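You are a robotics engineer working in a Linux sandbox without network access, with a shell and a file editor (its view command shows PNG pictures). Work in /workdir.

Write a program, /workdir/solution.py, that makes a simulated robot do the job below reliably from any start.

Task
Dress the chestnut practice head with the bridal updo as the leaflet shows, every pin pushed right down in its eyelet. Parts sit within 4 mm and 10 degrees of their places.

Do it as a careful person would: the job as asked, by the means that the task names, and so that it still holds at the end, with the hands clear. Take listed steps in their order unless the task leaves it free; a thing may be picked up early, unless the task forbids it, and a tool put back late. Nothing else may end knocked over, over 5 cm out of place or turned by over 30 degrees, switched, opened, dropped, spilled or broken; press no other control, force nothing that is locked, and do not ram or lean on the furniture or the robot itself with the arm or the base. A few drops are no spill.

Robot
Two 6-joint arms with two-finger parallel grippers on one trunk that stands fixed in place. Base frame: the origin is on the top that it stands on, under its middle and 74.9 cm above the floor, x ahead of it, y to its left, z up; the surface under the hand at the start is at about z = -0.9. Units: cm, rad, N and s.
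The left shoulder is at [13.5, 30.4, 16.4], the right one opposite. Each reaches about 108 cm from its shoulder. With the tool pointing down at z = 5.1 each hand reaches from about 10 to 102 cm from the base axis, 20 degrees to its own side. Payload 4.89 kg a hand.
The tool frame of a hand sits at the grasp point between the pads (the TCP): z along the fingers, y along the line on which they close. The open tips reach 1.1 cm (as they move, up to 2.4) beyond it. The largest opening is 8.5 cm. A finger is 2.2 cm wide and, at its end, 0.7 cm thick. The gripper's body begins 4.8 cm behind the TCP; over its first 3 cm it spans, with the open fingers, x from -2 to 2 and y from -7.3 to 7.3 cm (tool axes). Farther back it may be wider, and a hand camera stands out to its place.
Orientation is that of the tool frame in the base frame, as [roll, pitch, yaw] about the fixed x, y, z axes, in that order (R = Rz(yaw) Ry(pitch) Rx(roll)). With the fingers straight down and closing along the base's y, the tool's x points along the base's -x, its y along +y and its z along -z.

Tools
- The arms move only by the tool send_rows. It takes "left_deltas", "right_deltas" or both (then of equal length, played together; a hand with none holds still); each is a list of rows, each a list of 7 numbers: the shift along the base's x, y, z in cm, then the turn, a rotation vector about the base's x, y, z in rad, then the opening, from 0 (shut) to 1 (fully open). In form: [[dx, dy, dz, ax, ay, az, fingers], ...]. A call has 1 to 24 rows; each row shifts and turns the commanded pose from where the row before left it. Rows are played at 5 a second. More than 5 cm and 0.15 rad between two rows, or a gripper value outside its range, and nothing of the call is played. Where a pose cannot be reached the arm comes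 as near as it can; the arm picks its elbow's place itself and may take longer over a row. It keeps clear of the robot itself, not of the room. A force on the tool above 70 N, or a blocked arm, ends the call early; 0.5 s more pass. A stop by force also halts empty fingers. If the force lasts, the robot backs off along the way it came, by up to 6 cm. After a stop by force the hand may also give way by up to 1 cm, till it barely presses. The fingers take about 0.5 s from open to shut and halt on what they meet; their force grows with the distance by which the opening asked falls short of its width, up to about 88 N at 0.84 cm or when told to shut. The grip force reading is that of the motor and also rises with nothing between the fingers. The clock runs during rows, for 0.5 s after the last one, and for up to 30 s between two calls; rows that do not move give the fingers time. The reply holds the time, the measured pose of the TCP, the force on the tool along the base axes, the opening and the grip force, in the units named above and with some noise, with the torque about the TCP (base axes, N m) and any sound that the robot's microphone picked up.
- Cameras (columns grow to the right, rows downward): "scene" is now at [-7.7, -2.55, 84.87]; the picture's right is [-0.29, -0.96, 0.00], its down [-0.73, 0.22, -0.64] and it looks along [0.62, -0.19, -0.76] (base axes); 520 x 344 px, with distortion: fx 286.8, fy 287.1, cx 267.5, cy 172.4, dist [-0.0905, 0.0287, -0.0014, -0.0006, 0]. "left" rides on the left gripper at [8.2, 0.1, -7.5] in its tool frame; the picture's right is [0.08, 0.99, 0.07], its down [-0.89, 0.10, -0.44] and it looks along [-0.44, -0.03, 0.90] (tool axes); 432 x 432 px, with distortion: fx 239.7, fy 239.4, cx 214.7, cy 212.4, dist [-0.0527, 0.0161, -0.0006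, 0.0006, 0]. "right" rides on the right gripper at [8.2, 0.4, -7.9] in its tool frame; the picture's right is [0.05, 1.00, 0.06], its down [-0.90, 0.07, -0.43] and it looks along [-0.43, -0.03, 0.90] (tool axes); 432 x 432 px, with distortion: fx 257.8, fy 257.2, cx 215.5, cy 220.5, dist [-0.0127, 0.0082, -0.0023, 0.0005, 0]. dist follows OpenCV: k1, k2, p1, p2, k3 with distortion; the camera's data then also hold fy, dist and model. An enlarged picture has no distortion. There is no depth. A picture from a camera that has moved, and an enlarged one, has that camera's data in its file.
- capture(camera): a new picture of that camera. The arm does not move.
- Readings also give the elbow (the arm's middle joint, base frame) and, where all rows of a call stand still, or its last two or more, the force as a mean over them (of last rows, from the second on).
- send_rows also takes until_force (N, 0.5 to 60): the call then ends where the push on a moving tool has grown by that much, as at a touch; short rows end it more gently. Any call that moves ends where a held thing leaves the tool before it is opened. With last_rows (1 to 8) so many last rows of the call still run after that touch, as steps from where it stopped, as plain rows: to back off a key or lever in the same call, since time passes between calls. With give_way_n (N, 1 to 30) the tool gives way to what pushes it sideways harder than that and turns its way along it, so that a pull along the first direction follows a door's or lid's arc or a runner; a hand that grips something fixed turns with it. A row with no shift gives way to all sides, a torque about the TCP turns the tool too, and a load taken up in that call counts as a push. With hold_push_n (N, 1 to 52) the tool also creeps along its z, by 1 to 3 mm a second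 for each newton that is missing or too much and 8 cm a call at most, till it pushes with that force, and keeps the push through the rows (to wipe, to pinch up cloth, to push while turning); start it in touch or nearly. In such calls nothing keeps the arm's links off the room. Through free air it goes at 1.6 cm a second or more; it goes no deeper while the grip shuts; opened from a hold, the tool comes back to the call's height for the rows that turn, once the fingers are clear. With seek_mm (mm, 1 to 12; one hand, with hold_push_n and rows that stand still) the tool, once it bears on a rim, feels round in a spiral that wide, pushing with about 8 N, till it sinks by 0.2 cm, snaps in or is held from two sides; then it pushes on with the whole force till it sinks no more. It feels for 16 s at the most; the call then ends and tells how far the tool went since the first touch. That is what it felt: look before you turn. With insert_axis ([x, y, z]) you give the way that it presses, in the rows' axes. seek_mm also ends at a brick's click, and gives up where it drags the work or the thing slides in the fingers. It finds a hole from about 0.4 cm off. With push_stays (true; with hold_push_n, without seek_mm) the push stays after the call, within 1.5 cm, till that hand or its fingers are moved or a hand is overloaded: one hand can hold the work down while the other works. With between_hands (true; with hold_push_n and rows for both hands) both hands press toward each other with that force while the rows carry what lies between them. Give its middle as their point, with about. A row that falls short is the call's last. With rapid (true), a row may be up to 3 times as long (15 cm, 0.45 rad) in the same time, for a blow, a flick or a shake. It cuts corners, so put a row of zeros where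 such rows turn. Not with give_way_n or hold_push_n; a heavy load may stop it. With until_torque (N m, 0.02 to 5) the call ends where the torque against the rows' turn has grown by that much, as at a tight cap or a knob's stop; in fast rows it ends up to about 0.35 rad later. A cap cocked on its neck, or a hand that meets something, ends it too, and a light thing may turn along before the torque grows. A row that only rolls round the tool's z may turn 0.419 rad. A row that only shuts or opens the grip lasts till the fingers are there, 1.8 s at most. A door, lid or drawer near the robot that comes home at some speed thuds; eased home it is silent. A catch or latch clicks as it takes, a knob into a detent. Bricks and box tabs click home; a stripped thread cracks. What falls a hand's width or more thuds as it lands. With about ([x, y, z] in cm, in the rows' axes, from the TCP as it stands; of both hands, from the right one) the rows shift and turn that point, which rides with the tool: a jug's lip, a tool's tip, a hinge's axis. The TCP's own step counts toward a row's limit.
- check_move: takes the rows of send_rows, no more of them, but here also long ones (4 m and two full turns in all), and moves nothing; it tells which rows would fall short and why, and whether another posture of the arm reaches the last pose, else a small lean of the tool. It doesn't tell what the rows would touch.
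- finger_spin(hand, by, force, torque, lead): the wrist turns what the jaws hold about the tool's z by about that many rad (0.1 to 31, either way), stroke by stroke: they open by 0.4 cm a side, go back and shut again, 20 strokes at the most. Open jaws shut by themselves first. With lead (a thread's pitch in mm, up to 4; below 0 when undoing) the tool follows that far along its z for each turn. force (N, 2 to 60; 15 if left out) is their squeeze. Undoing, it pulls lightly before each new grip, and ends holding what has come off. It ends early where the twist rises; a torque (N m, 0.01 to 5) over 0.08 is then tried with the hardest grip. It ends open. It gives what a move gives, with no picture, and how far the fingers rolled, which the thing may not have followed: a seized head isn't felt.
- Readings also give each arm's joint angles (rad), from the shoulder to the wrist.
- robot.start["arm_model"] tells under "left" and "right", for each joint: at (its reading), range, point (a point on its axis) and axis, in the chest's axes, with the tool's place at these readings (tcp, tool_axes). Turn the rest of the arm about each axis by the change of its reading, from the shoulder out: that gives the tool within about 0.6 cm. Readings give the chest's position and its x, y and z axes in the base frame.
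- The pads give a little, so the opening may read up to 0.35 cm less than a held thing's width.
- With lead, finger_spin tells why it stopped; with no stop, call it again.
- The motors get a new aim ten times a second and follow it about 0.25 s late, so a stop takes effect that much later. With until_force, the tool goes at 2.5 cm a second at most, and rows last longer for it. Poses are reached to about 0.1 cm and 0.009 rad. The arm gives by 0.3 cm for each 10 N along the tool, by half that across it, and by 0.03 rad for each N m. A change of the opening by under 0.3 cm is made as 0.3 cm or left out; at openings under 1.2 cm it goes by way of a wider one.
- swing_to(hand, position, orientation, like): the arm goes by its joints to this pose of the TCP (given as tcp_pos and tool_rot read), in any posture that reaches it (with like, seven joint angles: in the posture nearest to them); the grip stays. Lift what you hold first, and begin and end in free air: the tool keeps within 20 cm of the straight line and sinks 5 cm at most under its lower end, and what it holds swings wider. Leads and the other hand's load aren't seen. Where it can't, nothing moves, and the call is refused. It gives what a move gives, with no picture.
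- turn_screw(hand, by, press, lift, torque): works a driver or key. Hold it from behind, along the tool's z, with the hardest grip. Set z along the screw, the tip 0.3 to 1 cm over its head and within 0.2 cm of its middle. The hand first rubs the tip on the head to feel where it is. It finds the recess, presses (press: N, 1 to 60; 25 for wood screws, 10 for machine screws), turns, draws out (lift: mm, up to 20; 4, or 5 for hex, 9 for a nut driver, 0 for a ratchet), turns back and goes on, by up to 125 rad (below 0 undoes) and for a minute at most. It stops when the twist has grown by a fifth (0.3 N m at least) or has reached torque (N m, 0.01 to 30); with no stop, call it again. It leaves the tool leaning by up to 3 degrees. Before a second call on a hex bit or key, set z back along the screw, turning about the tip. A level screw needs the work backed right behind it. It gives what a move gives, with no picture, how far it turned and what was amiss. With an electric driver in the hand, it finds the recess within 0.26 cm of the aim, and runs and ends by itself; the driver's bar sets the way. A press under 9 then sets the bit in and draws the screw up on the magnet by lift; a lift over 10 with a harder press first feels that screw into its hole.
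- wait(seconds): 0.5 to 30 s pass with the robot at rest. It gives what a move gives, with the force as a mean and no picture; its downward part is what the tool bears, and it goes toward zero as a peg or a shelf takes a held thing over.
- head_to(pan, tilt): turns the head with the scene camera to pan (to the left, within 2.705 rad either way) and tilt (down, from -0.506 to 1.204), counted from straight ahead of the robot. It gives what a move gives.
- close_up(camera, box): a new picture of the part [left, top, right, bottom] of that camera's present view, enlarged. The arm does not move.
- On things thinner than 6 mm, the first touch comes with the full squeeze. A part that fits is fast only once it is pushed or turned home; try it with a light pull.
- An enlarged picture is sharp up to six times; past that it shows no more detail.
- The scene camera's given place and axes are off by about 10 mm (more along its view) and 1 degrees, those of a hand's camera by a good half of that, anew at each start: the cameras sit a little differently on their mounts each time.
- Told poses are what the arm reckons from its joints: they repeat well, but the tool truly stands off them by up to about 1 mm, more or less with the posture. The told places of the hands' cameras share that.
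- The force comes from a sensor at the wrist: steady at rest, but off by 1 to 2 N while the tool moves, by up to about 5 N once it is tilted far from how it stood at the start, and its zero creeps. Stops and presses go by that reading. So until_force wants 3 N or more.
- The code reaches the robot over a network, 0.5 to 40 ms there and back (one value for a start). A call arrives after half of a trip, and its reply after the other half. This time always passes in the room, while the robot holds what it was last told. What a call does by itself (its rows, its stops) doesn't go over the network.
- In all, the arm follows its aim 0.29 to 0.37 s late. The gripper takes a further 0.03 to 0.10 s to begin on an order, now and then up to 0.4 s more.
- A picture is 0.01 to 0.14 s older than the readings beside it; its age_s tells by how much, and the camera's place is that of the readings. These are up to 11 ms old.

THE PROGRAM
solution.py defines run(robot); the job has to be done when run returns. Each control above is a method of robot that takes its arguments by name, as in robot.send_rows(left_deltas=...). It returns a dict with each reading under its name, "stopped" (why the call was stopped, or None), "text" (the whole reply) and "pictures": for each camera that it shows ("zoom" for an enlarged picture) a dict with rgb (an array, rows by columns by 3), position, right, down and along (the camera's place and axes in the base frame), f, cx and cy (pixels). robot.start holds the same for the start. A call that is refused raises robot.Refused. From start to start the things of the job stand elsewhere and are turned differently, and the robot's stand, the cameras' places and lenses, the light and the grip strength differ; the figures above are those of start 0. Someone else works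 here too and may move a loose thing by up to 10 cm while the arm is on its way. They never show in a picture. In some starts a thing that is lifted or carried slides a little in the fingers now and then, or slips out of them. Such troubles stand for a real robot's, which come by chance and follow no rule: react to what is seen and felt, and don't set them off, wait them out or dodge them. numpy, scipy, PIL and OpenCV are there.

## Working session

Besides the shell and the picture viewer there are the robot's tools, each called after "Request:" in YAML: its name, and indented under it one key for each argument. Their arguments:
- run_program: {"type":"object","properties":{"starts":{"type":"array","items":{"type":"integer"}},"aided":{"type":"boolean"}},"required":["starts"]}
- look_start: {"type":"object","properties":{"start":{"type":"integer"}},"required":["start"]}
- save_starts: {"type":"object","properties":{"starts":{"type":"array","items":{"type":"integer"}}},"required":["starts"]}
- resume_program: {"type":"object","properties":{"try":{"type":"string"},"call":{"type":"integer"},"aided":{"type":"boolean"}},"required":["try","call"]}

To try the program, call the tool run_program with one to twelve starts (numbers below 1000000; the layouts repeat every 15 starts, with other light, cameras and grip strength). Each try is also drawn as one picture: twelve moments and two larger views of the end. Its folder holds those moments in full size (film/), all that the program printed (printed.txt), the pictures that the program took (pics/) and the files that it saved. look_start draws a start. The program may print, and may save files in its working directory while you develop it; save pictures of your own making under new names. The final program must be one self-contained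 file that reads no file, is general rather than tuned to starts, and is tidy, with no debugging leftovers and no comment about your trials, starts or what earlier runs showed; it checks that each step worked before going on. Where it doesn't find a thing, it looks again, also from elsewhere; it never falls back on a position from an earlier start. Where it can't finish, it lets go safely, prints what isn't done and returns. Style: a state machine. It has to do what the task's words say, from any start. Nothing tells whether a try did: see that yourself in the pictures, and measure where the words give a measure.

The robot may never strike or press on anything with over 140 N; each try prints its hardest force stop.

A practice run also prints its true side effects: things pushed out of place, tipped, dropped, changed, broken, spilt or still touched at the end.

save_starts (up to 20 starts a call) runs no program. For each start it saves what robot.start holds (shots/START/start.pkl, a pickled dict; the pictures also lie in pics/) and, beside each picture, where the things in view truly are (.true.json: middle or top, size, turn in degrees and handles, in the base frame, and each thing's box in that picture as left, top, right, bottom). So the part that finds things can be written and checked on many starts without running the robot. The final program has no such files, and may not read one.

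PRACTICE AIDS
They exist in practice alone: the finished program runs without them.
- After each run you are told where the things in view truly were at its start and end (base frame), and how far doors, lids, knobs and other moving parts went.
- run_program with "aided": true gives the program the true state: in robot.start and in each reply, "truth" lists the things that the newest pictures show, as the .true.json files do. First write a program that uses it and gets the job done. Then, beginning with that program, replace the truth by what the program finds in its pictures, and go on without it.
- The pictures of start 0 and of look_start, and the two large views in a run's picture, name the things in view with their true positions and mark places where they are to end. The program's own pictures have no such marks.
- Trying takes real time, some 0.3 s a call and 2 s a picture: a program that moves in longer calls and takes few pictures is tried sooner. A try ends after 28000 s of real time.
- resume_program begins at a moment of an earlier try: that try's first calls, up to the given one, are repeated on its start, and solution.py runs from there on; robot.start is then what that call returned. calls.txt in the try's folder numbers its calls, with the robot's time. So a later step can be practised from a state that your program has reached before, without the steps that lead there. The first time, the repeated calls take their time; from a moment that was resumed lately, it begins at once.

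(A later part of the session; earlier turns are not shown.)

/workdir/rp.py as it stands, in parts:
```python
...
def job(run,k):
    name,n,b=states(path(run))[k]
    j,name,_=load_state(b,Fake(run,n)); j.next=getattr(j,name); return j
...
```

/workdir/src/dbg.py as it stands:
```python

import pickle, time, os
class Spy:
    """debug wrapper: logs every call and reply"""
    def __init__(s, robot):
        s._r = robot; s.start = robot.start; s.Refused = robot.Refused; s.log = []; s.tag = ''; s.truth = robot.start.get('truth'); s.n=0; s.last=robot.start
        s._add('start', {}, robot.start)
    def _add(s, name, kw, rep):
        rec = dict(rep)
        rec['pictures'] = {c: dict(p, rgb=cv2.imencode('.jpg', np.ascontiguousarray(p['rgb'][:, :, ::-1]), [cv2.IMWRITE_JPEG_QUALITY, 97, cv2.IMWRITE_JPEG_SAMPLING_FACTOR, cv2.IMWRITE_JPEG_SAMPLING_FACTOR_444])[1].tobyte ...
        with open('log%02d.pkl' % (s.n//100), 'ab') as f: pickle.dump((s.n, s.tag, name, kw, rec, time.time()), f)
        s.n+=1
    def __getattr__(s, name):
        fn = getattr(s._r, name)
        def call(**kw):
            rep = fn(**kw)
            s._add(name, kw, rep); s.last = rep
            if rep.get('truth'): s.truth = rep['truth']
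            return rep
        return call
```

```bash
cd /workdir
cat > tm.py <<'E'
from rp import *
import resource,time
j=job('034_28',2)
print(resource.getrusage(0).ru_maxrss/1e3)
t=time.process_time()
try: print(j.next())
except Exception as e:
    import traceback; traceback.print_exc()
print(time.process_time()-t,resource.getrusage(0).ru_maxrss/1e3)
E
python tm.py; tail -12 runs/034_start28/calls.txt; grep -n "" runs/034_start29/trace.txt | head -5; free -g; nproc
```

```text
111.872
17.950704452 608.08
115 174.3 s close_up
116 174.3 s close_up
117 176.8 s send_rows
118 177.8 s send_rows
119 177.9 s close_up
120 177.9 s close_up
121 181.0 s send_rows
122 182.0 s send_rows
123 182.1 s close_up
124 185.3 s send_rows
125 186.4 s send_rows
126 186.4 s close_up
1:[0] find_head n=1 t=None cpu=0.2 
2:[1] calibrate n=5 t=None cpu=3.6 
3:[2] survey n=61 t=None cpu=19.0 scale 1.035 top [70.38 -5.35 23.86] dir -1.5 fittings 3
4:[3] inspect n=112 t=None cpu=0.2 bun [ 55.8  -18.13   1.74] [0. 0. 1.]
5:[4] plan n=118 t=None cpu=0.1 right direct=True cost 1.0 slant 45
               total        used        free      shared  buff/cache   available
Mem:               3           0           2           0           1           3
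Swap:              0           0           0
2Traceback (most recent call last):
  File "/workdir/tm.py", line 6, in <module>
    try: print(j.next())
               ~~~~~~^^
  File "/workdir/src/h_job.py", line 110, in survey
    raise Mislaid(f"not every {bench.missing()[0]} was found")
sol.Mislaid: not every pearl was found
```

```bash
cd /workdir && cat src/c_see.py src/e_find.py
```

```text
# ---------------------------------------------------------------- colours

def tones(picture, blur=0.8):
    """Redness, blueness (log ratios to green) and log brightness of each pixel."""
    logs = np.log(cv2.GaussianBlur(picture.rgb.astype(np.float32), (0, 0), blur) + 6)
    return np.stack([logs[..., 0] - logs[..., 1], logs[..., 2] - logs[..., 1], logs.mean(-1)], -1)


def commonest_green(values):
    """The tone of the green table top: the commonest one among the greener of the given tones."""
    greener = values[values[:, 0] <= np.percentile(values[:, 0], 5) + 0.12]
    tone = np.median(greener, 0)
    for _ in range(3):
        tone = np.median(values[norm(values[:, :2] - tone[:2]) < 0.07], 0)
    return tone


def ramp(values, zero, one):
    return np.clip((values - zero) / (one - zero), 0, 1)


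def middle(values):
    """The median of complex numbers."""
    return np.median(values.real) + 1j * np.median(values.imag)


class Palette:
    """How one camera shows colours: the table top counts as white, and the head's hair as hue 0 and saturation 1."""
    # Hues (degrees) and saturations at which a material begins, is sure, is still sure, and ends.
    RANGES = {"hair": ((-24, -14, 10, 18), (0.25, 0.7, 3, 4)),
              "wood": ((-14, -5, 32, 42), (0.2, 0.32, 3, 4)),
              "brass": ((4, 13, 50, 65), (0.22, 0.5, 3, 4)),
              "stem": ((45, 60, 115, 135), (0.2, 0.35, 3, 4)),
              "rose": ((-50, -40, -20, -11), (0.25, 0.55, 3, 4)),
              "blossom": ((-85, -65, -20, -10), (0.22, 0.4, 3, 4)),
              "card": ((-150, -125, -20, 5), (0.04, 0.08, 0.3, 0.4))}
    # For a whole pearl and for its lit side: the log brightness, from the picture's median, where it begins and is sure.
    LIGHTS = {"pearl": (-1.0, -0.6), "gleam": (-0.15, 0.4)}

    def __init__(self):
        self.white, self.hair = np.ones(3, np.float32), 1.0

    def chroma(self, rgb):
        """Colours as complex numbers: the angle is the hue and the length the saturation."""
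        rgb = rgb / self.white
        return rgb @ (np.exp(2j * np.pi / 3 * np.arange(3)) / self.hair).astype(np.complex64) / (rgb.mean(-1) + 0.05)

    def learn(self, hair, table):
        self.white, self.hair = np.median(table, 0), 1.0
        self.hair = middle(self.chroma(hair))

    def material(self, rgb, name):
        rgb = cv2.GaussianBlur(rgb.astype(np.float32), (0, 0), 0.8)
        chroma, light = self.chroma(rgb), np.log((rgb / self.white).mean(-1) + 0.05)
        saturation = np.abs(chroma)
        if name in self.LIGHTS:
            likely = ramp(saturation, 0.38, 0.26) * ramp(light - np.median(light), *self.LIGHTS[name])
        else:
            hues, saturations = self.RANGES[name]
            likely = (np.interp(np.degrees(np.angle(chroma)), hues, (0, 1, 1, 0))
                      * np.interp(saturation, saturations, (0, 1, 1, 0)))
        return np.stack([likely, chroma.real, chroma.imag, 0.35 * light], -1).astype(np.float32)


def pixel_grid(picture):
    return np.stack(np.meshgrid(np.arange(picture.size[0]), np.arange(picture.size[1])), -1).astype(float)


def opened(mask, size):
    return cv2.morphologyEx(mask.astype(np.uint8), cv2.MORPH_OPEN, disc(size)).astype(bool)


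def closed(mask, size):
    return cv2.morphologyEx(mask.astype(np.uint8), cv2.MORPH_CLOSE, disc(size)).astype(bool)


def disc(size):
    size = int(size) // 2 * 2 + 1
    return cv2.getStructuringElement(cv2.MORPH_ELLIPSE, (size, size))


def largest_patch(mask):
    labels, count = ndimage.label(mask)
    return labels == 1 + np.argmax(np.bincount(labels.ravel())[1:]) if count else mask


def find_head_roughly(picture):
    """The head's place and the table's direction from a scene picture, or None."""
    tone = tones(picture)
    ground = picture.on_plane(pixel_grid(picture), np.zeros(3))
    ahead = (ground[..., 0] > 30) & (ground[..., 0] < 100) & (np.abs(ground[..., 1]) < 50)
    tone -= commonest_green(tone[ahead])
    top = largest_patch(opened(norm(tone[..., :2]) < 0.1, 3) & (norm(ground) < 150))
    direction = wrap(np.radians(cv2.minAreaRect(ground[top][:, :2].astype(np.float32))[2]), np.pi / 2)

    hair = closed((tone[..., 0] > 0.35) & (tone[..., 2] < -0.2), 5).astype(np.float32)
    black = (tone[..., 2] < -0.8).astype(np.float32)
    x, y = grid(np.arange(50, 110, 0.5), np.arange(-50, 50, 0.5))
    places = np.stack([x, y, np.zeros_like(x)], 1)[:, None]
    cap = np.vstack([heading(np.pi + np.linspace(-1.6, 1.6, 9)) * radius + height * UP
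                     for radius, height in ((2, 20.5), (5, 20.0), (7, 18.5), (8, 16.5))])
    foot = heading(np.pi + np.linspace(-1.3, 1.3, 9)) * 5.5 + 0.5 * UP
    scores = sample(hair, picture.project(places + cap)).mean(1) + sample(black, picture.project(places + foot)).mean(1)
    if scores.max() < 1.3:
        return None
    return places[scores > scores.max() - 0.08, 0].mean(0), direction


# ---------------------------------------------------------------- eyelets

def from_above(picture, centre, width, step):
    """The picture laid flat on the level plane through `centre`: its colours and their places."""
    marks = np.arange(-width / 2, width / 2 + step / 2, step)
    places = centre + np.stack([*np.meshgrid(marks, marks), np.zeros((len(marks),) * 2)], -1)
    blur = max(0.5, 0.4 * step * picture.pixels_per_cm(centre))
    return sample(cv2.GaussianBlur(picture.rgb.astype(np.float32), (0, 0), blur), picture.project(places)), places


def brassiness(rgb):
    """High on brass, low on hair."""
    return np.log(rgb + 6) @ np.array([-1.0, 2.0, -0.3], np.float32)


def eyelet_scores(rgb, step, radius):
    """How much each place of a flat picture looks like the middle of an eyelet."""
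    marks = np.arange(-int(1.7 * radius / step), int(1.7 * radius / step) + 1) * step / radius
    x, y = np.meshgrid(marks, marks)
    r, brass = np.hypot(x, y), brassiness(rgb)

    def mean_over(mask):
        return cv2.filter2D(brass, -1, (mask / mask.sum()).astype(np.float32))

    hole = mean_over(r < 0.4)
    sectors = []
    for angle in np.arange(6) * np.pi / 3:
        sector = np.abs(wrap(np.arctan2(y, x) - angle)) < 0.6
        rim = mean_over(sector & (r > 0.62) & (r < 0.98))
        sectors.append(np.minimum(rim - mean_over(sector & (r > 1.15) & (r < 1.6)), rim - hole))
    return np.sort(sectors, 0)[:4].mean(0)


def eyelet_rim(picture, centre, radius):
    """The middle and radius of the rim near `centre`, on its level plane, or None."""
    spokes = heading(np.arange(48) * np.pi / 24)
    brass = brassiness(cv2.GaussianBlur(picture.rgb.astype(np.float32), (0, 0), 0.6))
    for spread in (0.35, 0.15):
        radii = radius * np.arange(0.5, 1.5, 0.02)
        falls = -ndimage.gaussian_filter1d(sample(brass, picture.project(centre + spokes[:, None] * radii[:, None])),
                                           2.5, axis=1, order=1, mode="nearest")
        found = radii[np.argmax(np.where(np.abs(radii / radius - 1) < spread, falls, -1), 1)]
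        fit = optimize.least_squares(lambda c: spokes[:, :2] @ c[:2] + c[2] - found, [0, 0, np.median(found)],
                                     loss="cauchy", f_scale=0.02)
        centre, radius = centre + [*fit.x[:2], 0], fit.x[2]
    return (centre, radius) if np.mean(np.abs(fit.fun) < 0.035) > 0.55 else None


def find_eyelet(picture, near, width):
    """The eyelet that shows best within a square round `near`: its middle on that level, or None."""
    rgb, places = from_above(picture, near, width, 0.05)
    radii = EYELET_RADIUS * np.array([0.8, 0.9, 1.0, 1.12, 1.25])
    scores = np.array([eyelet_scores(rgb, 0.05, radius) for radius in radii]) * picture.shows(places, 8)
    size, *at = np.unravel_index(scores.argmax(), scores.shape)
    rim = eyelet_rim(picture, places[tuple(at)], radii[size]) if scores.max() > 0.15 else None
    return None if rim is None else rim[0]


class MountFit:
    """Finds a hand camera's mounting error, and one fixed point, from many views of that point."""
    SPREAD = np.array([0.5, 0.5, 0.8, 0.012, 0.012, 0.012, 5.0, 5.0, 5.0])
    NOISE = 0.03

    def __init__(self, point):
        self.guess = np.r_[np.zeros(6), point]
        self.fix, self.point = np.zeros(6), point
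        self.covariance = np.diag(self.SPREAD ** 2)
        self.views, self.misses = [], np.zeros(0)

    def _errors(self, values):
        errors = [(values - self.guess) / self.SPREAD]
        for picture, pixel in self.views:
            picture.correct(values[:6])
            errors.append((picture.project(values[6:]) - pixel) / picture.pixels_per_cm(values[6:]) / self.NOISE)
        return np.concatenate(errors)

    def add(self, picture, pixel):
        self.views.append((picture, pixel))
        fit = optimize.least_squares(self._errors, np.r_[self.fix, self.point], x_scale=self.SPREAD,
                                     loss="soft_l1", f_scale=2.5)
        self.fix, self.point = fit.x[:6], fit.x[6:]
        self.covariance = np.linalg.inv(fit.jac.T @ fit.jac)
        self.misses = norm(self._errors(fit.x)[9:].reshape(-1, 2)) * self.NOISE

    def gain(self, eyes, eye_axes):
        """How much a view from each of these camera poses would tell."""
        local = np.einsum("ni,nij->nj", self.point - eyes, eye_axes)
        ray = unit(local)
        slopes = np.concatenate([np.broadcast_to(-np.eye(3), eye_axes.shape), np.cross(np.eye(3), local[:, None]),
                                 eye_axes.transpose(0, 2, 1)], -1)
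        slopes = (np.eye(3) - ray[:, :, None] * ray[:, None]) @ slopes / self.NOISE
        return np.linalg.slogdet(np.eye(3) + slopes @ self.covariance @ slopes.transpose(0, 2, 1))[1]


# ---------------------------------------------------------------- finding the things

def fused(pictures, material, points):
    """How likely all the pictures that show each point show this material there."""
    values = np.array([sample(picture.material(material), picture.project(points))[..., 0] for picture in pictures])
    return np.nansum(values, 0) / (np.isfinite(values).sum(0) + 0.3)


def colours(pictures, points):
    """The colours that the pictures show at the points."""
    return np.vstack([sample(p.rgb.astype(np.float32), p.project(points))[p.shows(points)] for p in pictures])


def in_sight(eyes, points, obstacles, start=0.7):
    """The least gap between the obstacles and each line of sight, from `start` cm off its point."""
    shares = np.geomspace(0.025, 1, 22) - 0.025
    steps = start + (norm(eyes - points)[:, None] - start) * shares
    return clearance(points[..., None, :] + unit(eyes - points)[:, None] * steps[..., None], shares, obstacles, 1.0)


def showing(pictures, point, obstacles=()):
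    """Those of the pictures that have the point in plain view."""
    return [p for p in pictures if p.shows(point, 5) and in_sight(p.place, point[None], obstacles)[0] > 0]


def mask_above(pictures, things, level):
    """Leaves out of the pictures what the parts of these things above a level hide."""
    for thing in things:
        surface = thing.surface()
        for picture in pictures:
            picture.mask(surface[surface[:, 2] > level])


def fit_standing(shape, centres, frames, pictures, spreads):
    """Slides and turns a shape on the table from the best of the given poses. Returns its score and the thing."""
    def score(at, turned, spread):
        return outline_scores(shape.pieces, at, turned, pictures, spread, doubt=0.35)

    best = score(centres, frames, spreads[0]).argmax()
    value, *pose = climb(score, centres[best], frames[best], [spreads[0], spreads[0], 0], [0, 0, min(0.12, 0.06 * spreads[0] ** 2)], spreads, 64)
    return value, Thing(shape, *pose)


def find_leaflet(pictures, places, direction):
    """The leaflet, whose foot is at one of the places and which stands roughly square to the table, or None."""
    inside = np.stack(grid((-5, 0, 4), (-16, -8, 0, 8, 16), (1, 8)), 1) @ turn(UP, direction).T
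    likely = fused(pictures, "card", places[:, None] + inside).mean(1)
    near = places[likely.argmax()]
    pictures = [p for p in pictures if p.shows(near + inside).mean() > 0.1 and p.depth(near) > 20]
    x, y, yaw = grid((-4, 0, 4), (-5, 0, 5), direction + np.linspace(-0.3, 0.3, 5))
    centres, frames = near + np.stack([x, y, 0 * x], 1), turn(UP, yaw)
    fits = [fit_standing(Easel(width), centres, frames, pictures, np.geomspace(3, 0.7, 7)) for width in (39, 41, 43, 45, 47)]
    rough = max(fits, key=lambda fit: fit[0])[1]
    fits = [fit_standing(Easel(rough.shape.width + more), rough.centre[None], rough.axes[None], pictures, np.geomspace(0.7, 0.2, 8))
            for more in np.arange(-2, 1.3, 0.4)]
    leaflet = max(fits, key=lambda fit: fit[0])[1]
    return leaflet if leaflet.share(pictures, leaflet.shape.pieces, 1.0) > 0.3 else None


def find_holders(pictures, places, scale):
    """The wooden holders; each may stand on any face."""
    inside = np.array([(0, 0, 0.3), (0, 0, 3), (1.2, 0, 2.5), (-1.2, 0, 2.5), (0, 1.2, 2.5), (0, -1.2, 2.5)])
    likely = fused(pictures, "wood", places[:, None] + inside).mean(1)
    holders = []
    for _ in range(4):
        if likely.max() < 0.5:
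            break
        near = places[(likely > 0.8 * likely.max()) & (norm(places - places[likely.argmax()]) < 13)].mean(0)
        views = showing(pictures, near + 3 * UP)
        x, y, yaw = grid((-2, 0, 2), (-2, 0, 2), np.arange(10) * np.pi / 10)
        centres, frames = near + np.stack([x, y, 0 * x], 1), turn(UP, yaw)
        sizes = [scale * np.roll([length, 9.07, 3.37], face) for length in (19.0, 14.3) for face in range(3)]
        holder = max((fit_standing(Block(size), centres + size[2] / 2 * UP, frames, views, np.geomspace(1.4, 0.2, 8))
                      for size in sizes), key=lambda fit: fit[0])[1]
        if holder.share(views, holder.shape.pieces, 0.4) > 0.5 and all(norm(holder.centre - h.centre) > 6 for h in holders):
            holders.append(holder)
            likely[holder.obstacles()[0].distance(places) < 2.5] = 0
        likely[norm(places - near) < 5] = 0
    return holders


def fit_hoop(shape, near, pictures):
    """The bun or ring near a place, turned as its eyelets show."""
    def score(pieces):
        return lambda centres, frames, spread: outline_scores(pieces, centres, frames, pictures, spread)

    _, centre, _ = climb(score(shape.pieces[:1]), near, np.eye(3), 0.6, 0, np.geomspace(1, 0.3, 5), 64)
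    frames = turn(UP, np.arange(0, shape.pitch, 0.025))
    axes = frames[score(shape.pieces[1:])(np.tile(centre, (len(frames), 1)), frames, 0.25).argmax()]
    return Thing(shape, *climb(score(shape.pieces), centre, axes, 0.15, [0, 0, 0.03], np.geomspace(0.25, 0.08, 7), 64)[1:])


def find_hoop(shape, pictures, places):
    """The bun or ring that lies at one of the places, or None."""
    spokes = heading(np.arange(12) * np.pi / 6)
    wall, outside, hole = (fused(pictures, "hair", places[:, None] + radius * spokes - shape.bottom * UP).mean(1)
                           for radius in ((shape.radius + shape.bore) / 2, shape.radius + 1.5, max(shape.bore - 2, 0)))
    likely = wall - outside - 0.3 * hole
    near = places[likely.argmax()] - shape.bottom * UP
    views = showing(pictures, near)
    hoop = fit_hoop(shape, near, views)
    return hoop if hoop.share(views, shape.pieces[:1], 0.7) > 0.5 else None


def refit(thing, pieces, pictures, shifts, turns):
    """The thing, moved a little so that these pieces of it fit the pictures."""
    def score(centres, frames, spread):
        return outline_scores(pieces, centres, frames, pictures, spread) - 0.2 * norm(centres - thing.centre) ** 2

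    return Thing(thing.shape, *climb(score, thing.centre, thing.axes, shifts, turns, np.geomspace(0.4, 0.06, 12), 120)[1:])


def swing_pin(shape, centre, score, ways):
    """The best pose of a pin whose head is near the centre and whose axis is near one of the ways."""
    frames = frames_along(ways)
    scores = score(np.tile(centre, (len(frames), 1)), frames, 0.3)
    fits = []
    for _ in range(4):
        start = frames[scores.argmax()]
        scores[angle_between(ways, start[:, 2]) < 0.3 * np.ptp(ways, axis=0).min()] = -np.inf
        fits.append(climb(score, centre, start, 0.15, 0.12, (0.3, 0.25, 0.2, 0.2, 0.15), 80))
    _, *pose = max(fits, key=lambda fit: fit[0])
    return Thing(shape, *climb(score, *pose, 0.1, 0.06, np.geomspace(0.2, 0.05, 9))[1:])


def fit_pin(shape, near, pictures, floor):
    """The loose pin that fits the pictures best with its head near the given place.

    It tends to rest on the floor; a high head under which no shaft shows is that of an upright pin.
    """
    def head_alone(centres, frames, spread):
        lean = np.minimum(angle_between(frames[:, :, 2], UP), 0.5)
        return outline_scores(shape.bulk, centres, frames, pictures, spread) - lean

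    def whole(centres, frames, spread):
        height = centres[:, 2] - shape.lowest(frames[:, :, 2]) - floor
        return (outline_scores(shape.pieces, centres, frames, pictures, spread, doubt=0.3)
                - 3 * np.maximum(-height - 0.25, 0) - 1.5 * np.clip(height - 0.25, 0, 0.5))

    _, centre, _ = climb(head_alone, near, np.eye(3), 0.35, 1.5, (0.5, 0.5, 0.4, 0.3, 0.3), 80)
    pin = swing_pin(shape, centre, whole, all_ways(700))
    if pin.share(pictures, shape.pieces[:1]) < 0.4 and centre[2] + shape.bottom > floor - 0.6:
        pin = Thing(shape, *climb(head_alone, centre, np.eye(3), 0.15, 0.2, np.geomspace(0.3, 0.06, 10))[1:])
    return pin


def fit_held_pin(expected, pictures, squeeze):
    """The pin between the fingers. It may have slid or swung, but hardly along `squeeze`, on which they close."""
    def score(centres, frames, spread):
        return (outline_scores(shape.pieces[:-1], centres, frames, pictures, spread, doubt=0.3)
                + 0.4 * outline_scores(shape.bulk, centres, frames, pictures, spread, doubt=0.3)
                - norm(centres - expected.centre) ** 2 - 0.5 * angle_between(frames[:, :, 2], expected.axis)
                - np.minimum(40 * (frames[:, :, 2] @ squeeze) ** 2, 0.8))

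    shape, ways = expected.shape, all_ways(3000)
    return swing_pin(shape, expected.centre, score, ways[angle_between(ways, expected.axis) < 1.1])


def brass_behind(picture, pin):
    """How much of the ground beside a pin's shaft is broad and brass-coloured, so that it could pass for the shaft."""
    along, aside = grid(np.linspace(pin.shape.bottom, pin.shape.collar - 0.6, 8), np.linspace(-0.7, 0.7, 15))
    points = pin.centre + np.outer(along, pin.axis) + np.outer(aside, unit(np.cross(pin.axis, pin.centre - picture.place)))
    broad = opened(picture.material("brass")[..., 0] > 0.4, 0.4 * picture.pixels_per_cm(pin.centre))
    return sample(broad.astype(np.float32), picture.project(points)).mean()


def register(picture, eyelet, scale):
    """Shifts the picture's camera so that an eyelet shows at its known place, if it shows clearly."""
    rim = Piece("brass", [(0, 0, z, EYELET_RADIUS * scale) for z in (0, -0.12)], 24, 0.14)
    _, seen, axes = climb(lambda centres, frames, spread: outline_scores([rim], centres, frames, [picture], spread),
                          eyelet, np.eye(3), 0.12, 0, np.geomspace(0.15, 0.05, 6))
    shift, sight = eyelet - seen, unit(eyelet - picture.place)
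    shift -= sight * (shift @ sight)
    if outline_scores([rim], seen[None], axes[None], [picture], 0.1)[0] > 1.0 and norm(shift) < 0.4:
        picture.place = picture.place + shift


def head_likeness(shape, pictures, points, obstacles):
    """How much each point looks like the middle of such a pin's head, over the pictures that have it in view."""
    values = []
    for picture in pictures:
        image = picture.material("gleam" if shape.name == "pearl" else shape.material)
        spokes = shape.radius * heading(np.arange(8) * np.pi / 4) @ picture.axes.T
        inside, outside = (sample(image, picture.project(points[:, None] + k * spokes))[..., 0] for k in (0.5, 1.4))
        value = inside.mean(1) - np.sort(outside, 1)[:, 2:7].mean(1)
        values.append(np.where(in_sight(picture.place, points, obstacles) > 0.2, value, np.nan))
    return np.nansum(values, 0) / (np.isfinite(values).sum(0) + 0.7)


def find_pin_heads(shape, pictures, points, obstacles):
    """Those of the points at which the head of such a pin seems to be, the likeliest first, with their likeness."""
    points = points[fused(pictures, "gleam" if shape.name == "pearl" else shape.material, points) > 0.12]
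    likeness = head_likeness(shape, pictures, points, obstacles) if len(points) else np.zeros(0)
    found = []
    while len(points) and likeness.max() > 0.12 and len(found) < 8:
        found.append((points[likeness.argmax()], likeness.max()))
        likeness[norm((points - found[-1][0]) * [1, 1, 0.6]) < shape.radius + 0.9] = 0
    return found


def find_screws(pictures, head, scale):
    """The bearing of one of the four bright screws in the head's black foot, or None."""
    angles = np.arange(720) * np.pi / 360
    circle = head.centre + scale * (5.8 * heading(angles) - 22.4 * UP)
    spokes = 0.36 * scale * heading(np.arange(12) * np.pi / 6)
    contrasts = []
    for picture in pictures:
        inside, outside = (sample(picture.material("card"), picture.project(circle[:, None] + k * spokes))[..., 3]
                           for k in (0.6, 1.45))
        contrast = np.clip(inside - outside, -0.1, 0.1).mean(1)
        contrasts.append(np.where(in_sight(picture.place, circle, head.obstacles(), 1.5) > 0, contrast, np.nan))
    contrasts = np.reshape(contrasts, (-1, 180))
    folded = ndimage.gaussian_filter1d(np.nansum(contrasts, 0) / (np.isfinite(contrasts).sum(0) + 0.5), 3, mode="wrap")
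    return angles[folded.argmax()] if folded.max() > 0.04 else None
```

```bash
cd /workdir && dmesg 2>/dev/null | tail -5; sed -n 28,52p src/b_cam.py; for s in 19 29 31; do echo == $s; grep -v "carry\|lower\|press" runs/034_start$s/trace.txt | tail -75 | grep -i "curl\|plan\|pick" | cut -c1-130 | head -42; done
```

```text
        self.axes = self.told_axes @ Rotation.from_rotvec(fix[3:]).as_matrix()

    def material(self, name):
        """For each pixel, how likely it shows this material, followed by its three colour values; NaN if masked."""
        if name not in self.maps:
            self.maps[name] = self.palette.material(self.rgb, name)
            self.maps[name][self.masked > 0] = np.nan
        return self.maps[name]

    def mask(self, points):
        """Leaves out the part of the picture that the hull of these points covers."""
        points = points[self.depth(points) > 2]
        if len(points) > 2:
            cv2.fillConvexPoly(self.masked, cv2.convexHull(self.project(points).astype(np.int32)), 1)
            self.maps = {}

    def depth(self, points):
        return (points - self.place) @ self.axes[:, 2]

    def project(self, points):
        local = (points - self.place) @ self.axes
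        return self.middle + self.focal * local[..., :2] / np.maximum(local[..., 2:], 0.1)

    def pixels_per_cm(self, point):
        return self.focal[0] / self.depth(point)
== 19
[89] inspect n=674 t=None cpu=0.2 curl [ 72.76 -25.11   0.89] [ 0.01 -1.   -0.01]
[90] plan n=680 t=None cpu=0.3 right direct=True cost 2.3 slant 30
[91] pick n=680 t=1163.0 cpu=0.0 w 1.71 of 2.58 gf 23.7
[97] inspect n=719 t=None cpu=0.2 curl [85.15 -0.18  0.43] [-0.   -0.02 -1.  ]
[98] plan n=725 t=None cpu=0.8 right direct=False cost 7.4 slant 140
[99] pick n=725 t=1238.0 cpu=0.0 w 1.75 of 2.58 gf 28.6
[101] lay_down n=736 t=1252.8 cpu=0.0 curl [ 72.68 -25.16   1.02] [-0.  1.  0.]
[102] inspect n=740 t=None cpu=0.2 curl [ 72.89 -25.23   0.86] [ 0.01  1.   -0.01]
[103] plan n=746 t=None cpu=0.3 right direct=True cost 2.3 slant 50
[104] pick n=746 t=1274.1 cpu=0.0 w 1.71 of 2.58 gf 27.8
[110] inspect n=793 t=None cpu=0.2 curl [96.32  1.07  0.51] [-0.01 -0.03 -1.  ]
[111] plan n=799 t=None cpu=2.2 left direct=False cost 11.8 slant 110
[112] pick n=799 t=1374.9 cpu=0.1 w 0.24 of 0.27 gf 77.5
[114] lay_down n=810 t=1391.0 cpu=0.0 curl [52.49 29.52  1.05] [ 0.01  1.   -0.  ]
[115] inspect n=814 t=None cpu=0.2 curl [53.04 29.29  0.86] [ 0.19  0.98 -0.  ]
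[116] plan n=820 t=None cpu=0.2 left direct=True cost 2.1 slant 30
[117] pick n=820 t=1414.8 cpu=0.0 w 1.71 of 2.58 gf 28.9
Setback in align: there is no view of the held curl.
[123] lay_down n=839 t=1442.6 cpu=0.0 curl [52.51 29.52  1.1 ] [ 0.5  -0.87 -0.  ]
[124] inspect n=843 t=None cpu=0.4 curl [91.11  3.7   0.37] [-0.03  0.   -1.  ]
Setback in plan: there is no way to take the curl.
[125] plan n=849 t=None cpu=4.6 
[127] inspect n=849 t=None cpu=0.7 curl [91.31 -4.25  0.51] [-0.   -0.01 -1.  ]
[128] plan n=856 t=None cpu=0.4 right direct=False cost 7.9 slant 150
[129] pick n=856 t=1494.7 cpu=1.2 w 1.71 of 2.58 gf 29.0
[131] lay_down n=869 t=1509.5 cpu=0.0 curl [ 72.75 -25.06   1.06] [-0.01  1.    0.  ]
[132] inspect n=873 t=None cpu=0.2 curl [ 72.74 -25.05   0.9 ] [ 0.    1.   -0.01]
[133] plan n=879 t=None cpu=0.3 right direct=True cost 2.7 slant 50
[134] pick n=879 t=1531.2 cpu=0.0 w 1.71 of 2.58 gf 28.4
[141] inspect n=944 t=None cpu=0.2 curl [91.17  3.82  0.46] [-0.    0.02 -1.  ]
Setback in plan: there is no way to take the curl.
[142] plan n=950 t=None cpu=4.3 
[144] inspect n=950 t=None cpu=0.2 curl [52.46 29.5   0.88] [ 0.51 -0.86  0.  ]
[145] plan n=956 t=None cpu=0.3 left direct=True cost 4.2 slant 30
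[146] pick n=956 t=1681.8 cpu=0.0 w 1.71 of 2.58 gf 28.2
Setback in align: there is no view of the held curl.
[153] lay_down n=985 t=1725.4 cpu=0.0 curl [52.47 29.62  1.04] [ 0.5  -0.87 -0.01]
[154] inspect n=989 t=None cpu=0.2 curl [52.41 29.54  1.03] [ 0.48 -0.87  0.03]
[155] plan n=995 t=None cpu=0.3 left direct=True cost 4.1 slant 30
[156] pick n=995 t=1748.0 cpu=0.0 w 1.71 of 2.58 gf 28.1
[162] inspect n=1034 t=None cpu=0.6 curl [91.1   3.71  0.47] [ 0.01  0.02 -1.  ]
Setback in plan: there is no way to take the curl.
== 29
[59] plan n=445 t=None cpu=0.3 left direct=True cost 1.0 slant 0
[60] pick n=445 t=727.3 cpu=0.0 w 2.03 of 2.07 gf 61.6
[67] plan n=506 t=None cpu=0.3 left direct=True cost 1.0 slant 0
[68] pick n=506 t=828.7 cpu=0.0 w 2.03 of 2.07 gf 60.6
[75] plan n=560 t=None cpu=0.4 left direct=True cost 1.2 slant 10
[76] pick n=560 t=919.1 cpu=0.0 w 2.03 of 2.07 gf 61.4
[82] inspect n=597 t=None cpu=0.3 curl [ 65.68 -49.55   1.3 ] [-0.99  0.11  0.04]
[83] plan n=603 t=None cpu=0.2 right direct=True cost 3.1 slant 60
[84] pick n=603 t=991.1 cpu=0.0 w 1.8 of 2.67 gf 26.3
Setback in align: there is no view of the held curl.
[93] inspect n=688 t=None cpu=0.3 curl [ 60.55 -30.7    1.28] [0.08 1.   0.03]
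[94] plan n=694 t=None cpu=0.3 right direct=True cost 2.9 slant 60
[95] pick n=694 t=1141.4 cpu=0.0 w 1.83 of 2.67 gf 24.2
[101] inspect n=740 t=None cpu=0.2 curl [47.61  7.59  1.22] [ 0.67  0.75 -0.  ]
[102] plan n=746 t=None cpu=0.3 left direct=True cost 2.1 slant 30
[103] pick n=746 t=1246.9 cpu=0.1 w 1.83 of 2.67 gf 22.5
[109] inspect n=787 t=None cpu=0.3 curl [ 80.99 -47.14   1.28] [-0.46 -0.89  0.  ]
Setback in plan: there is no way to take the curl.
[110] plan n=794 t=None cpu=2.2 
[112] inspect n=796 t=None cpu=0.2 curl [ 53.84 -37.85   1.34] [-0.91  0.41  0.02]
[113] plan n=802 t=None cpu=0.3 left direct=True cost 3.5 slant 70
[114] pick n=802 t=1356.3 cpu=0.1 w 1.8 of 2.67 gf 27.5
[119] inspect n=834 t=None cpu=0.3 curl [ 83.21 -19.75   1.42] [ 0.88  0.47 -0.01]
[120] plan n=840 t=None cpu=3.9 left direct=False cost 10.4 slant 50
[121] pick n=840 t=1427.1 cpu=0.0 w 2.09 of 2.67 gf 44.5
[123] lay_down n=851 t=1440.6 cpu=0.0 curl [56.04 19.01  1.74] [ 1.   -0.    0.01]
[124] inspect n=855 t=None cpu=0.2 curl [55.96 18.27  1.27] [ 0.98  0.22 -0.02]
[125] plan n=861 t=None cpu=0.3 left direct=True cost 2.1 slant 30
[126] pick n=861 t=1463.1 cpu=0.0 w 1.8 of 2.67 gf 26.6
[133] inspect n=912 t=None cpu=0.3 curl [ 81.   -47.13   1.29] [-0.47 -0.88  0.02]
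Setback in plan: there is no way to take the curl.
[134] plan n=918 t=None cpu=2.2 
[136] inspect n=920 t=None cpu=0.2 curl [ 80.96 -47.12   1.27] [-0.48 -0.88  0.02]
Setback in plan: there is no way to take the curl.
[137] plan n=926 t=None cpu=2.2 
[139] inspect n=928 t=None cpu=0.2 curl [ 80.97 -47.12   1.23] [-0.47 -0.88  0.02]
Setback in plan: there is no way to take the curl.
[140] plan n=934 t=None cpu=2.1 
[142] inspect n=936 t=None cpu=0.2 curl [ 80.97 -47.13   1.28] [-0.47 -0.88  0.02]
Setback in plan: there is no way to take the curl.
[143] plan n=942 t=None cpu=2.0 
[145] inspect n=944 t=None cpu=0.2 curl [ 80.98 -47.1    1.34] [-0.47 -0.88  0.02]
== 31
[50] plan n=379 t=None cpu=0.3 left direct=True cost 0.9 slant 0
[51] pick n=379 t=642.1 cpu=0.0 w 2.01 of 2.05 gf 72.3
[58] plan n=431 t=None cpu=0.3 left direct=True cost 1.4 slant 10
[59] pick n=431 t=735.5 cpu=0.0 w 2.01 of 2.05 gf 72.6
[66] plan n=486 t=None cpu=0.3 left direct=True cost 2.1 slant 20
[67] pick n=486 t=838.4 cpu=0.0 w 2.01 of 2.05 gf 72.5
[73] plan n=527 t=None cpu=0.3 left direct=True cost 1.9 slant 20
[74] pick n=527 t=904.2 cpu=0.0 w 1.98 of 2.05 gf 74.4
[79] inspect n=565 t=None cpu=0.2 curl [ 72.89 -29.88   1.22] [-0.37 -0.93  0.03]
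[80] plan n=571 t=None cpu=0.3 right direct=True cost 5.1 slant 60
[81] pick n=571 t=983.8 cpu=0.0 w 1.75 of 2.65 gf 32.7
[87] inspect n=610 t=None cpu=0.3 curl [ 76.23 -32.78   1.17] [ 0.88 -0.47  0.02]
[88] plan n=616 t=None cpu=0.2 right direct=True cost 3.6 slant 70
[89] pick n=616 t=1066.5 cpu=0.0 w 1.75 of 2.65 gf 31.9
[95] inspect n=659 t=None cpu=0.2 curl [ 75.82 -40.19   1.08] [ 0.04 -1.    0.03]
[96] plan n=665 t=None cpu=0.2 right direct=True cost 2.8 slant 30
[97] pick n=665 t=1160.4 cpu=0.1 w 1.75 of 2.65 gf 32.9
[103] inspect n=704 t=None cpu=0.2 curl [ 88.86 -16.55   1.11] [0.74 0.68 0.  ]
[104] plan n=710 t=None cpu=0.6 right direct=False cost 5.7 slant 110
[105] pick n=710 t=1235.6 cpu=0.0 w 1.75 of 2.65 gf 31.6
[107] lay_down n=721 t=1250.3 cpu=0.0 curl [61.42  0.33  1.51] [-0.49  0.87  0.  ]
[108] inspect n=725 t=None cpu=0.2 curl [61.47  0.3   1.16] [-0.5   0.86  0.01]
[109] plan n=731 t=None cpu=0.4 right direct=True cost 3.2 slant 60
[110] pick n=731 t=1273.8 cpu=0.0 w 1.75 of 2.65 gf 31.7
[116] inspect n=774 t=None cpu=0.2 curl [94.83 -8.89  1.2 ] [ 0.99 -0.13  0.04]
Setback in plan: there is no way to take the curl.
[117] plan n=781 t=None cpu=3.5 
[119] inspect n=781 t=None cpu=0.2 curl [94.78 -8.87  1.29] [ 0.99 -0.12  0.05]
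Setback in plan: there is no way to take the curl.
[120] plan n=787 t=None cpu=3.6 
[122] inspect n=787 t=None cpu=0.2 curl [94.8  -8.85  1.27] [ 0.99 -0.11  0.03]
Setback in plan: there is no way to take the curl.
[123] plan n=793 t=None cpu=3.8 
[125] inspect n=793 t=None cpu=0.2 curl [94.78 -8.86  1.29] [ 0.99 -0.11  0.04]
Setback in plan: there is no way to take the curl.
[126] plan n=799 t=None cpu=3.8 
[128] inspect n=799 t=None cpu=0.2 curl [94.75 -8.87  1.27] [ 0.99 -0.11  0.03]
Setback in plan: there is no way to take the curl.
[129] plan n=805 t=None cpu=3.5 
[131] inspect n=805 t=None cpu=0.2 curl [94.76 -8.85  1.25] [ 0.99 -0.12  0.03]
Setback in plan: there is no way to take the curl.
[132] plan n=811 t=None cpu=3.6 
```

```bash
cd /workdir && cat maps.py t10.py; cat src/d_shape.py | sed -n 1,221p
```

```text
from data import *
def bench(n):
    run=f'/workdir/runs/022_start{n}'
    c={h:pickle.load(open(f'{run}/{h}.pkl','rb')) for h in HANDS}; things=pickle.load(open(run+'/things.pkl','rb'))
    top=(c['left'][0]+c['right'][0])/2; scale=[t for t in things if 'ring' in t['name']][0]['size'][0]/14.5
    b=Bench(top*[1,1,0],c['left'][2]); b.set_head(top,scale)
    T=[Thing(Block(s) if nm=='holder' else Easel(s) if nm=='leaflet' else b.kit[nm],c,a) for nm,c,a,s in pickle.load(open(f'tmp/stock{n}.pkl','rb'))]
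    b.unseen=[]; b.fittings=[t for t in T if t.name in('holder','leaflet')]; b.loose=T[len(b.fittings):]
    class R: start=pickle.load(open(run+'/log00.pkl','rb'))[4]
    arms=[Arm(R,h,b.obstacles) for h in HANDS] if not isinstance(R.start['pictures']['left']['rgb'],bytes) else None
    if arms is None:
        for p in R.start['pictures'].values(): p['rgb']=cv2.imdecode(np.frombuffer(p['rgb'],np.uint8),1)
        arms=[Arm(R,h,b.obstacles) for h in HANDS]
    arms[0].partner,arms[1].partner=arms[::-1]
    return b,arms
def topmap(b,marks=(),k=5,extra=()):
    im=np.full((85*k,130*k,3),255,np.uint8); px=lambda p:np.stack([(62-p[...,1])*k,(112-p[...,0])*k],-1).astype(np.int32)
    col=dict(head=(60,60,130),leaflet=(200,200,200),holder=(120,190,230),bun=(50,80,160),ring=(140,170,210),pearl=(200,120,0),blossom=(220,0,220),curl=(0,0,0),rose=(0,0,255))
    for t in b.things():
        for pc in t.shape.pieces[:1] if not isinstance(t.shape,Pin) else t.shape.pieces:
            d=pc.discs; s=t.centre+(d[:,None,:3]+d[:,None,3:]*heading(np.arange(16)*np.pi/8)).reshape(-1,3)@t.axes.T
            cv2.fillConvexPoly(im,cv2.convexHull(px(s)),col[t.name])
        if t.name=='holder': cv2.putText(im,'%.0f'%t.shape.size[2],tuple(px(t.centre).tolist()),0,.4,(0,90,0))
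    for m in marks: cv2.circle(im,tuple(px(np.array(m)).tolist()),3*k,(0,200,0),2)
    for c,r in extra: cv2.circle(im,tuple(px(c).tolist()),int(r*k),(255,100,0),1)
    for y in (-42,42): cv2.line(im,tuple(px(np.array([27,y])).tolist()),tuple(px(np.array([32,y])).tolist()),(0,0,0),3)
    return im
FAILS={19:[(96.4,1.1),(91.1,3.8)],21:[(79.1,46.9),(101.8,-36.1),(86.9,4.6)],23:[(75.9,33.6)],24:[(92.4,-9.1)],25:[(85.2,11.2)],28:[]}
if __name__=='__main__':
    mont([topmap(bench(n)[0],m) for n,m in FAILS.items()],3,'tmp/a.png',(520,340),[str(n) for n in FAILS])
    for n in FAILS: b,_=bench(n); print(n,b.top.round(1),round(b.scale,2))
from maps import *
np.set_printoptions(precision=2,suppress=True,linewidth=200)
for n,ms in FAILS.items():
    b,arms=bench(n); b.loose=[t for t in b.loose if any(norm(t.centre[:2]-m)<1 for m in ms) and t.centre[2]<2]
    b.worn=[b.hoop_seat('bun'),b.hoop_seat('ring')]
    for a in arms: a.posture=np.array([0.9*np.sign(a.linkage.base[1]),-.1,1.45,1.35,0,0]); a.place,a.axes=a.linkage.pose(a.posture)
    for t in list(b.loose):
        t0=time.time(); m=plan_rescue(arms,t,lambda a:resting_poses(a,t,b),b)
        print(n,t.name,t.centre,m and f'{m.arm.hand} w{m.take.hold.width:.1f} {m.take.cost:.1f}+{m.put.cost:.1f} z={m.take.axes[:,2]} gap {m.arm.rate(m.take.place[None],m.take.axes[None],b.obstacles(t),m.take.opening)[1]}','%.0fs'%(time.time()-t0),end=' ')
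        if m:
            t0=time.time(); m.arm.opening=m.take.opening
            try: print('route',len(m.arm._route(m.arm.linkage.solve(m.take.place+m.take.empty_way,m.take.axes)[0])),'%.0fs'%(time.time()-t0),end='')
            except Setback as e: print(e,end='')
        print(); b.loose.remove(t)


# ---------------------------------------------------------------- shapes of the things

class Piece:
    """A convex piece of one material: the hull of discs (x, y, z, radius) that lie square to the thing's z."""

    def __init__(self, material, discs, marks, thickness=None):
        self.material, self.discs, self.marks, self.weight = material, np.array(discs, float), marks, 1.0
        self.thickness = thickness or self.discs[:, 3].max() or np.inf
        half = (-0.03, 0.03, 0.5, 1.0, 1.57, 2.14, 2.64) if self.discs[:, 3].any() else np.arange(15) * np.pi / 15
        self.angles = np.r_[half, np.pi + np.array(half)]

    def outline(self, centres, frames, picture):
        """For each pose: evenly spaced pixels of the outline, their outward normals, and its length in pixels."""
        spots = (centres - picture.place)[:, None] + self.discs[:, :3] @ frames.transpose(0, 2, 1)
        sight, axis = unit(spots.mean(1)), frames[:, None, :, 2]
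        side = unit(np.cross(axis[:, 0], sight))
        ways = (np.cos(self.angles)[:, None] * side[:, None]
                + np.sin(self.angles)[:, None] * np.cross(sight, side)[:, None])
        spokes = ways - dot(ways, axis)[..., None] * axis
        extents = ways @ spots.transpose(0, 2, 1) + norm(spokes)[..., None] * self.discs[:, 3]
        outermost = (extents / dot(spots, sight[:, None])[:, None]).argmax(-1)
        each = np.arange(len(centres))[:, None]
        corners = picture.project(picture.place + spots[each, outermost] + self.discs[outermost, 3:] * unit(spokes))

        edges = np.roll(corners, -1, 1) - corners
        ends = np.cumsum(norm(edges), 1)
        marks = ends[:, -1:] * (np.arange(self.marks) + 0.5) / self.marks
        edge = (ends[:, None] < marks[..., None]).sum(-1)
        along = unit(edges[each, edge])
        pixels = (corners + edges)[each, edge] - along * (ends[each, edge] - marks)[..., None]
        return pixels, along[..., ::-1] * [1, -1], ends[:, -1]


class Shape:
    """A thing turned about its z. Profiles are (height, radius) from the bottom up."""

    def __init__(self, name, profiles, scale, bore=0.0):
        self.name, self.scale = name, scale
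        profiles = [(material, scale * np.array(profile, float)) for material, profile in profiles]
        self.pieces = [Piece(material, np.c_[np.zeros((len(profile), 2)), profile], 20) for material, profile in profiles]
        corners = np.vstack([profile for _, profile in profiles])
        self.bottom, self.top, self.radius = corners[0, 0], corners[-1, 0], corners[:, 1].max()
        self.profile, corners = corners, np.maximum(corners, [-np.inf, 0.25])
        inner = corners[::-1] * [1, -1] + [0, self.radius + scale * bore if bore else 0]
        self.section, self.landmarks = Section(np.vstack([corners, inner])), np.zeros((1, 3))

    def lowest(self, axes):
        """How far the thing reaches below its origin when its z points these ways."""
        rise = axes[..., 2:]
        return (self.profile[:, 1] * np.sqrt(np.maximum(1 - rise ** 2, 0)) - self.profile[:, 0] * rise).max(-1)

    def obstacles(self, centre, axes):
        return [Turned(self.section, centre, axes[:, 2])]


class Pin(Shape):
    """Its origin is the middle of its head; `collar` is the height of the face that rests on the eyelet."""

    def __init__(self, name, length, collar, head, scale):
        shaft = ("brass", [(-length, 0.03), (0.3 - length, 0.135), (-collar, 0.135)])
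        super().__init__(name, [shaft] + head, scale)
        self.collar, self.material, self.bulk = -collar * scale, head[-1][0], self.pieces[-1:]
        self.landmarks = np.outer((self.top, 0, 0, self.bottom + 1), UP)
        self.balls = np.array([(0, 0, 0, 1.15 * self.radius)]
                              + [(0, 0, z, 0.5) for z in np.linspace(self.bottom + 0.3, -1, 4)])


class Hoop(Shape):
    """The bun or the plait ring: a round wall of hair with a circle of eyelets on top."""

    def __init__(self, name, profile, bore, count, circle, proud, scale):
        super().__init__(name, [("hair", profile)], scale, bore)
        self.bore, self.pitch = bore * scale, 2 * np.pi / count
        self.eyelets = circle * scale * heading(np.arange(count) * self.pitch) + self.top * UP
        self.pieces[0].marks, self.pieces[0].weight = 40, 0.25
        self.pieces[0].angles = np.arange(36) * np.pi / 18
        self.pieces += [Piece("brass", [(*(eyelet - drop * UP), EYELET_RADIUS * scale) for drop in (0, proud)], 12, 0.14)
                        for eyelet in self.eyelets]
        self.bulk, self.landmarks = self.pieces[:1], self.eyelets
        wall = (self.radius - self.bore) / 2
        self.balls = np.c_[(self.bore + wall) * heading(np.arange(12) * np.pi / 6), np.full(12, wall + 0.4)]


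class Block:
    """A wooden pin holder."""

    def __init__(self, size):
        self.name, self.size = "holder", size
        self.pieces = [Piece("wood", np.c_[Box(np.zeros(3), np.eye(3), size).corners(), np.zeros(8)], 48)]

    def obstacles(self, centre, axes):
        return [Box(centre, axes, self.size)]


class Easel:
    """The leaflet: a board that leans back over its foot plate, with two struts behind it."""

    def __init__(self, width):
        self.name, self.width = "leaflet", width
        self.pieces = [Piece("card", [(x * width, y * width, z * width, 0) for y in (-0.5, 0.5)
                                      for x, z in ((0.23, 0), (-0.23, 0), (-0.124, 0.632))], 80)]

    def obstacles(self, centre, axes):
        boxes = (((0.053, 0, 0.316), -0.51, (0.015, 1, 0.724)), ((0, 0, 0), 0, (0.46, 1, 0.02)),
                 ((-0.1, 0, 0.2), 0, (0.24, 0.62, 0.4)))
        return [Box(centre + axes @ at * self.width, axes @ turn([0, 1, 0], lean), np.array(size) * self.width)
                for at, lean, size in boxes]


def kit(scale):
    """The shapes of the head and of the updo's parts at this size."""
    ball = [(-0.73 * np.cos(a), 0.73 * np.sin(a)) for a in np.linspace(0.2, 2.95, 7)]
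    shapes = [
        Shape("head", [("hair", [(-23.05, 6.55), (-22.4, 6.55), (-22.2, 4.7), (-19, 4.4), (-16.6, 6.6), (-14, 8.0),
                                 (-10.5, 8.5), (-7, 8.1), (-5, 7.2), (-3.7, 6.0), (-2.8, 4.5), (-2.4, 1.3),
                                 (-0.4, 1.2), (0, 0.5)])], scale),
        Hoop("bun", [(-1.68, 3.5), (-1.2, 4.2), (-0.6, 4.47), (0, 4.5), (0.6, 4.45), (1.2, 4.1), (1.62, 3.3)],
             1.35, 5, 3.07, 0.03, scale),
        Hoop("ring", [(-1.1, 6.4), (-0.6, 7.05), (0, 7.25), (0.6, 7.0), (1.0, 6.5)], 5.0, 8, 6.09, 0.2, scale),
        Pin("pearl", 2.87, 1.02, [("brass", [(-1.02, 0.54), (-0.82, 0.54)]), ("pearl", ball)], scale),
        Pin("blossom", 2.7, 0.85, [("brass", [(-0.85, 0.54), (-0.68, 0.54)]),
                                   ("blossom", [(-0.55, 0.5), (-0.3, 0.78), (0, 0.93), (0.3, 1.0), (0.45, 0.6)])], scale),
        Pin("curl", 3.42, 0.8, [("hair", [(-0.8, 1.29), (0.8, 1.29)])], scale),
        Pin("rose", 5.1, 3.2, [("stem", [(-3.2, 0.54), (-2.8, 0.54)]), ("stem", [(-2.6, 0.39), (-1.2, 0.42)]),
                               ("rose", [(-0.75, 0.85), (-0.35, 1.3), (0.1, 1.48), (0.35, 1.3), (0.7, 0.6)])], scale)]
    return {shape.name: shape for shape in shapes}


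# ---------------------------------------------------------------- fitting a shape to pictures

def edge_match(piece, centres, frames, picture, spread):
    """For each pose: how much of the piece's outline the picture bears out, and how much of it is in view (cm).

    A slender piece has to show on both its sides, or any edge behind it would do.
    """
    pixels, normals, length = piece.outline(centres, frames, picture)
    density = picture.pixels_per_cm(centres.mean(0))
    image = picture.material(piece.material)
    inside = sample(image, pixels - normals * min(max(spread * density, 1.0), piece.thickness * density))
    outside = sample(image, pixels + normals * max(spread * density, 1.2))
    step = dot(inside[..., 1:] - outside[..., 1:], inside[..., 1:] - outside[..., 1:])
    trust, clear_step = (1.0, 0.01) if piece.material == "pearl" else (0.8, 0.05)
    match = inside[..., 0] - np.minimum(inside[..., 0], outside[..., 0]) * (1 - trust * step / (step + clear_step))
    in_view, match = np.isfinite(match).mean(1), np.nan_to_num(match)
    lopsided = norm((match[..., None] * normals).mean(1)) if 0 < piece.discs[:, 3].max() < 0.2 else 0
    return (match.mean(1) - 0.8 * lopsided) * length / density, in_view * length / density


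def outline_scores(pieces, centres, frames, pictures, spread, doubt=0.0):
    """For each pose, the length of outline that the pictures bear out to within `spread`, less `doubt` of it all."""
    scores = np.zeros(len(centres))
    for picture, piece in itertools.product(pictures, pieces):
        borne_out, in_view = edge_match(piece, centres, frames, picture, spread)
        scores += piece.weight * (borne_out - doubt * in_view)
    return scores / max(len(pictures), 1)


def climb(score, centre, axes, shifts, turns, spreads, count=100):
    """Improves a pose by the cross-entropy method, with one round for each of the narrowing `spreads`."""
    random = np.random.default_rng(0)
    mean, covariance = np.zeros(6), np.diag(np.r_[np.ones(3) * shifts, np.ones(3) * turns] ** 2)
    best = mean
    for spread in spreads:
        tries = np.vstack([mean, best, random.multivariate_normal(mean, covariance, count)])
        scores = score(centre + tries[:, :3], Rotation.from_rotvec(tries[:, 3:]).as_matrix() @ axes, spread)
        elite = tries[np.argsort(-scores)[:count // 8]]
        covariance = 0.25 * covariance + 0.75 * (elite - mean).T @ (elite - mean) / len(elite)
        mean, best = elite.mean(0), elite[0]
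    return scores.max(), centre + mean[:3], Rotation.from_rotvec(mean[3:]).as_matrix() @ axes


def frames_along(axes):
    """Some frame for each z axis."""
    first = unit(np.cross(axes, [0.6, 0.64, 0.48]))
    return np.stack([first, np.cross(axes, first), axes], -1)


def all_ways(count):
    """Unit vectors spread evenly over the sphere."""
    z = np.linspace(1, -1, count)
    return heading(2.39996 * np.arange(count)) * np.sqrt(1 - z * z)[:, None] + z[:, None] * UP


class Thing:
    """A shape at a place."""

    def __init__(self, shape, centre, axes=np.eye(3)):
        self.shape, self.name, self.centre, self.axes = shape, shape.name, np.asarray(centre, float), axes

    @property
    def axis(self):
        return self.axes[:, 2]

    def obstacles(self):
        return self.shape.obstacles(self.centre, self.axes)

    def bulk(self):
        """A pin's head as an obstacle to the view of its shaft; nothing for other things."""
        discs = self.shape.bulk[0].discs
        ends = self.centre + discs[[0, -1], 2:3] * self.axis
        return [Cylinder(*ends, self.shape.radius, 0.3)] if isinstance(self.shape, Pin) else []

    def landmarks(self):
        """Points that a good view of the thing shows."""
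        return self.centre + self.shape.landmarks @ self.axes.T

    def surface(self):
        """Points that span the thing."""
        discs = np.vstack([piece.discs for piece in self.shape.pieces])
        if not discs[:, 3].any():
            discs = np.vstack([np.linspace(a, b, 9) for a, b in itertools.combinations(discs, 2)])
        rims = discs[:, None, :3] + discs[:, None, 3:] * heading(np.arange(16) * np.pi / 8)
        return self.centre + rims.reshape(-1, 3) @ self.axes.T

    def share(self, pictures, pieces, spread=0.2):
        """The share of these pieces' outlines that the pictures bear out."""
        lengths = [edge_match(piece, self.centre[None], self.axes[None], picture, spread)
                   for picture, piece in itertools.product(pictures, pieces)]
        return float(sum(borne_out[0] for borne_out, _ in lengths) / (sum(in_view[0] for _, in_view in lengths) + 0.1))
```

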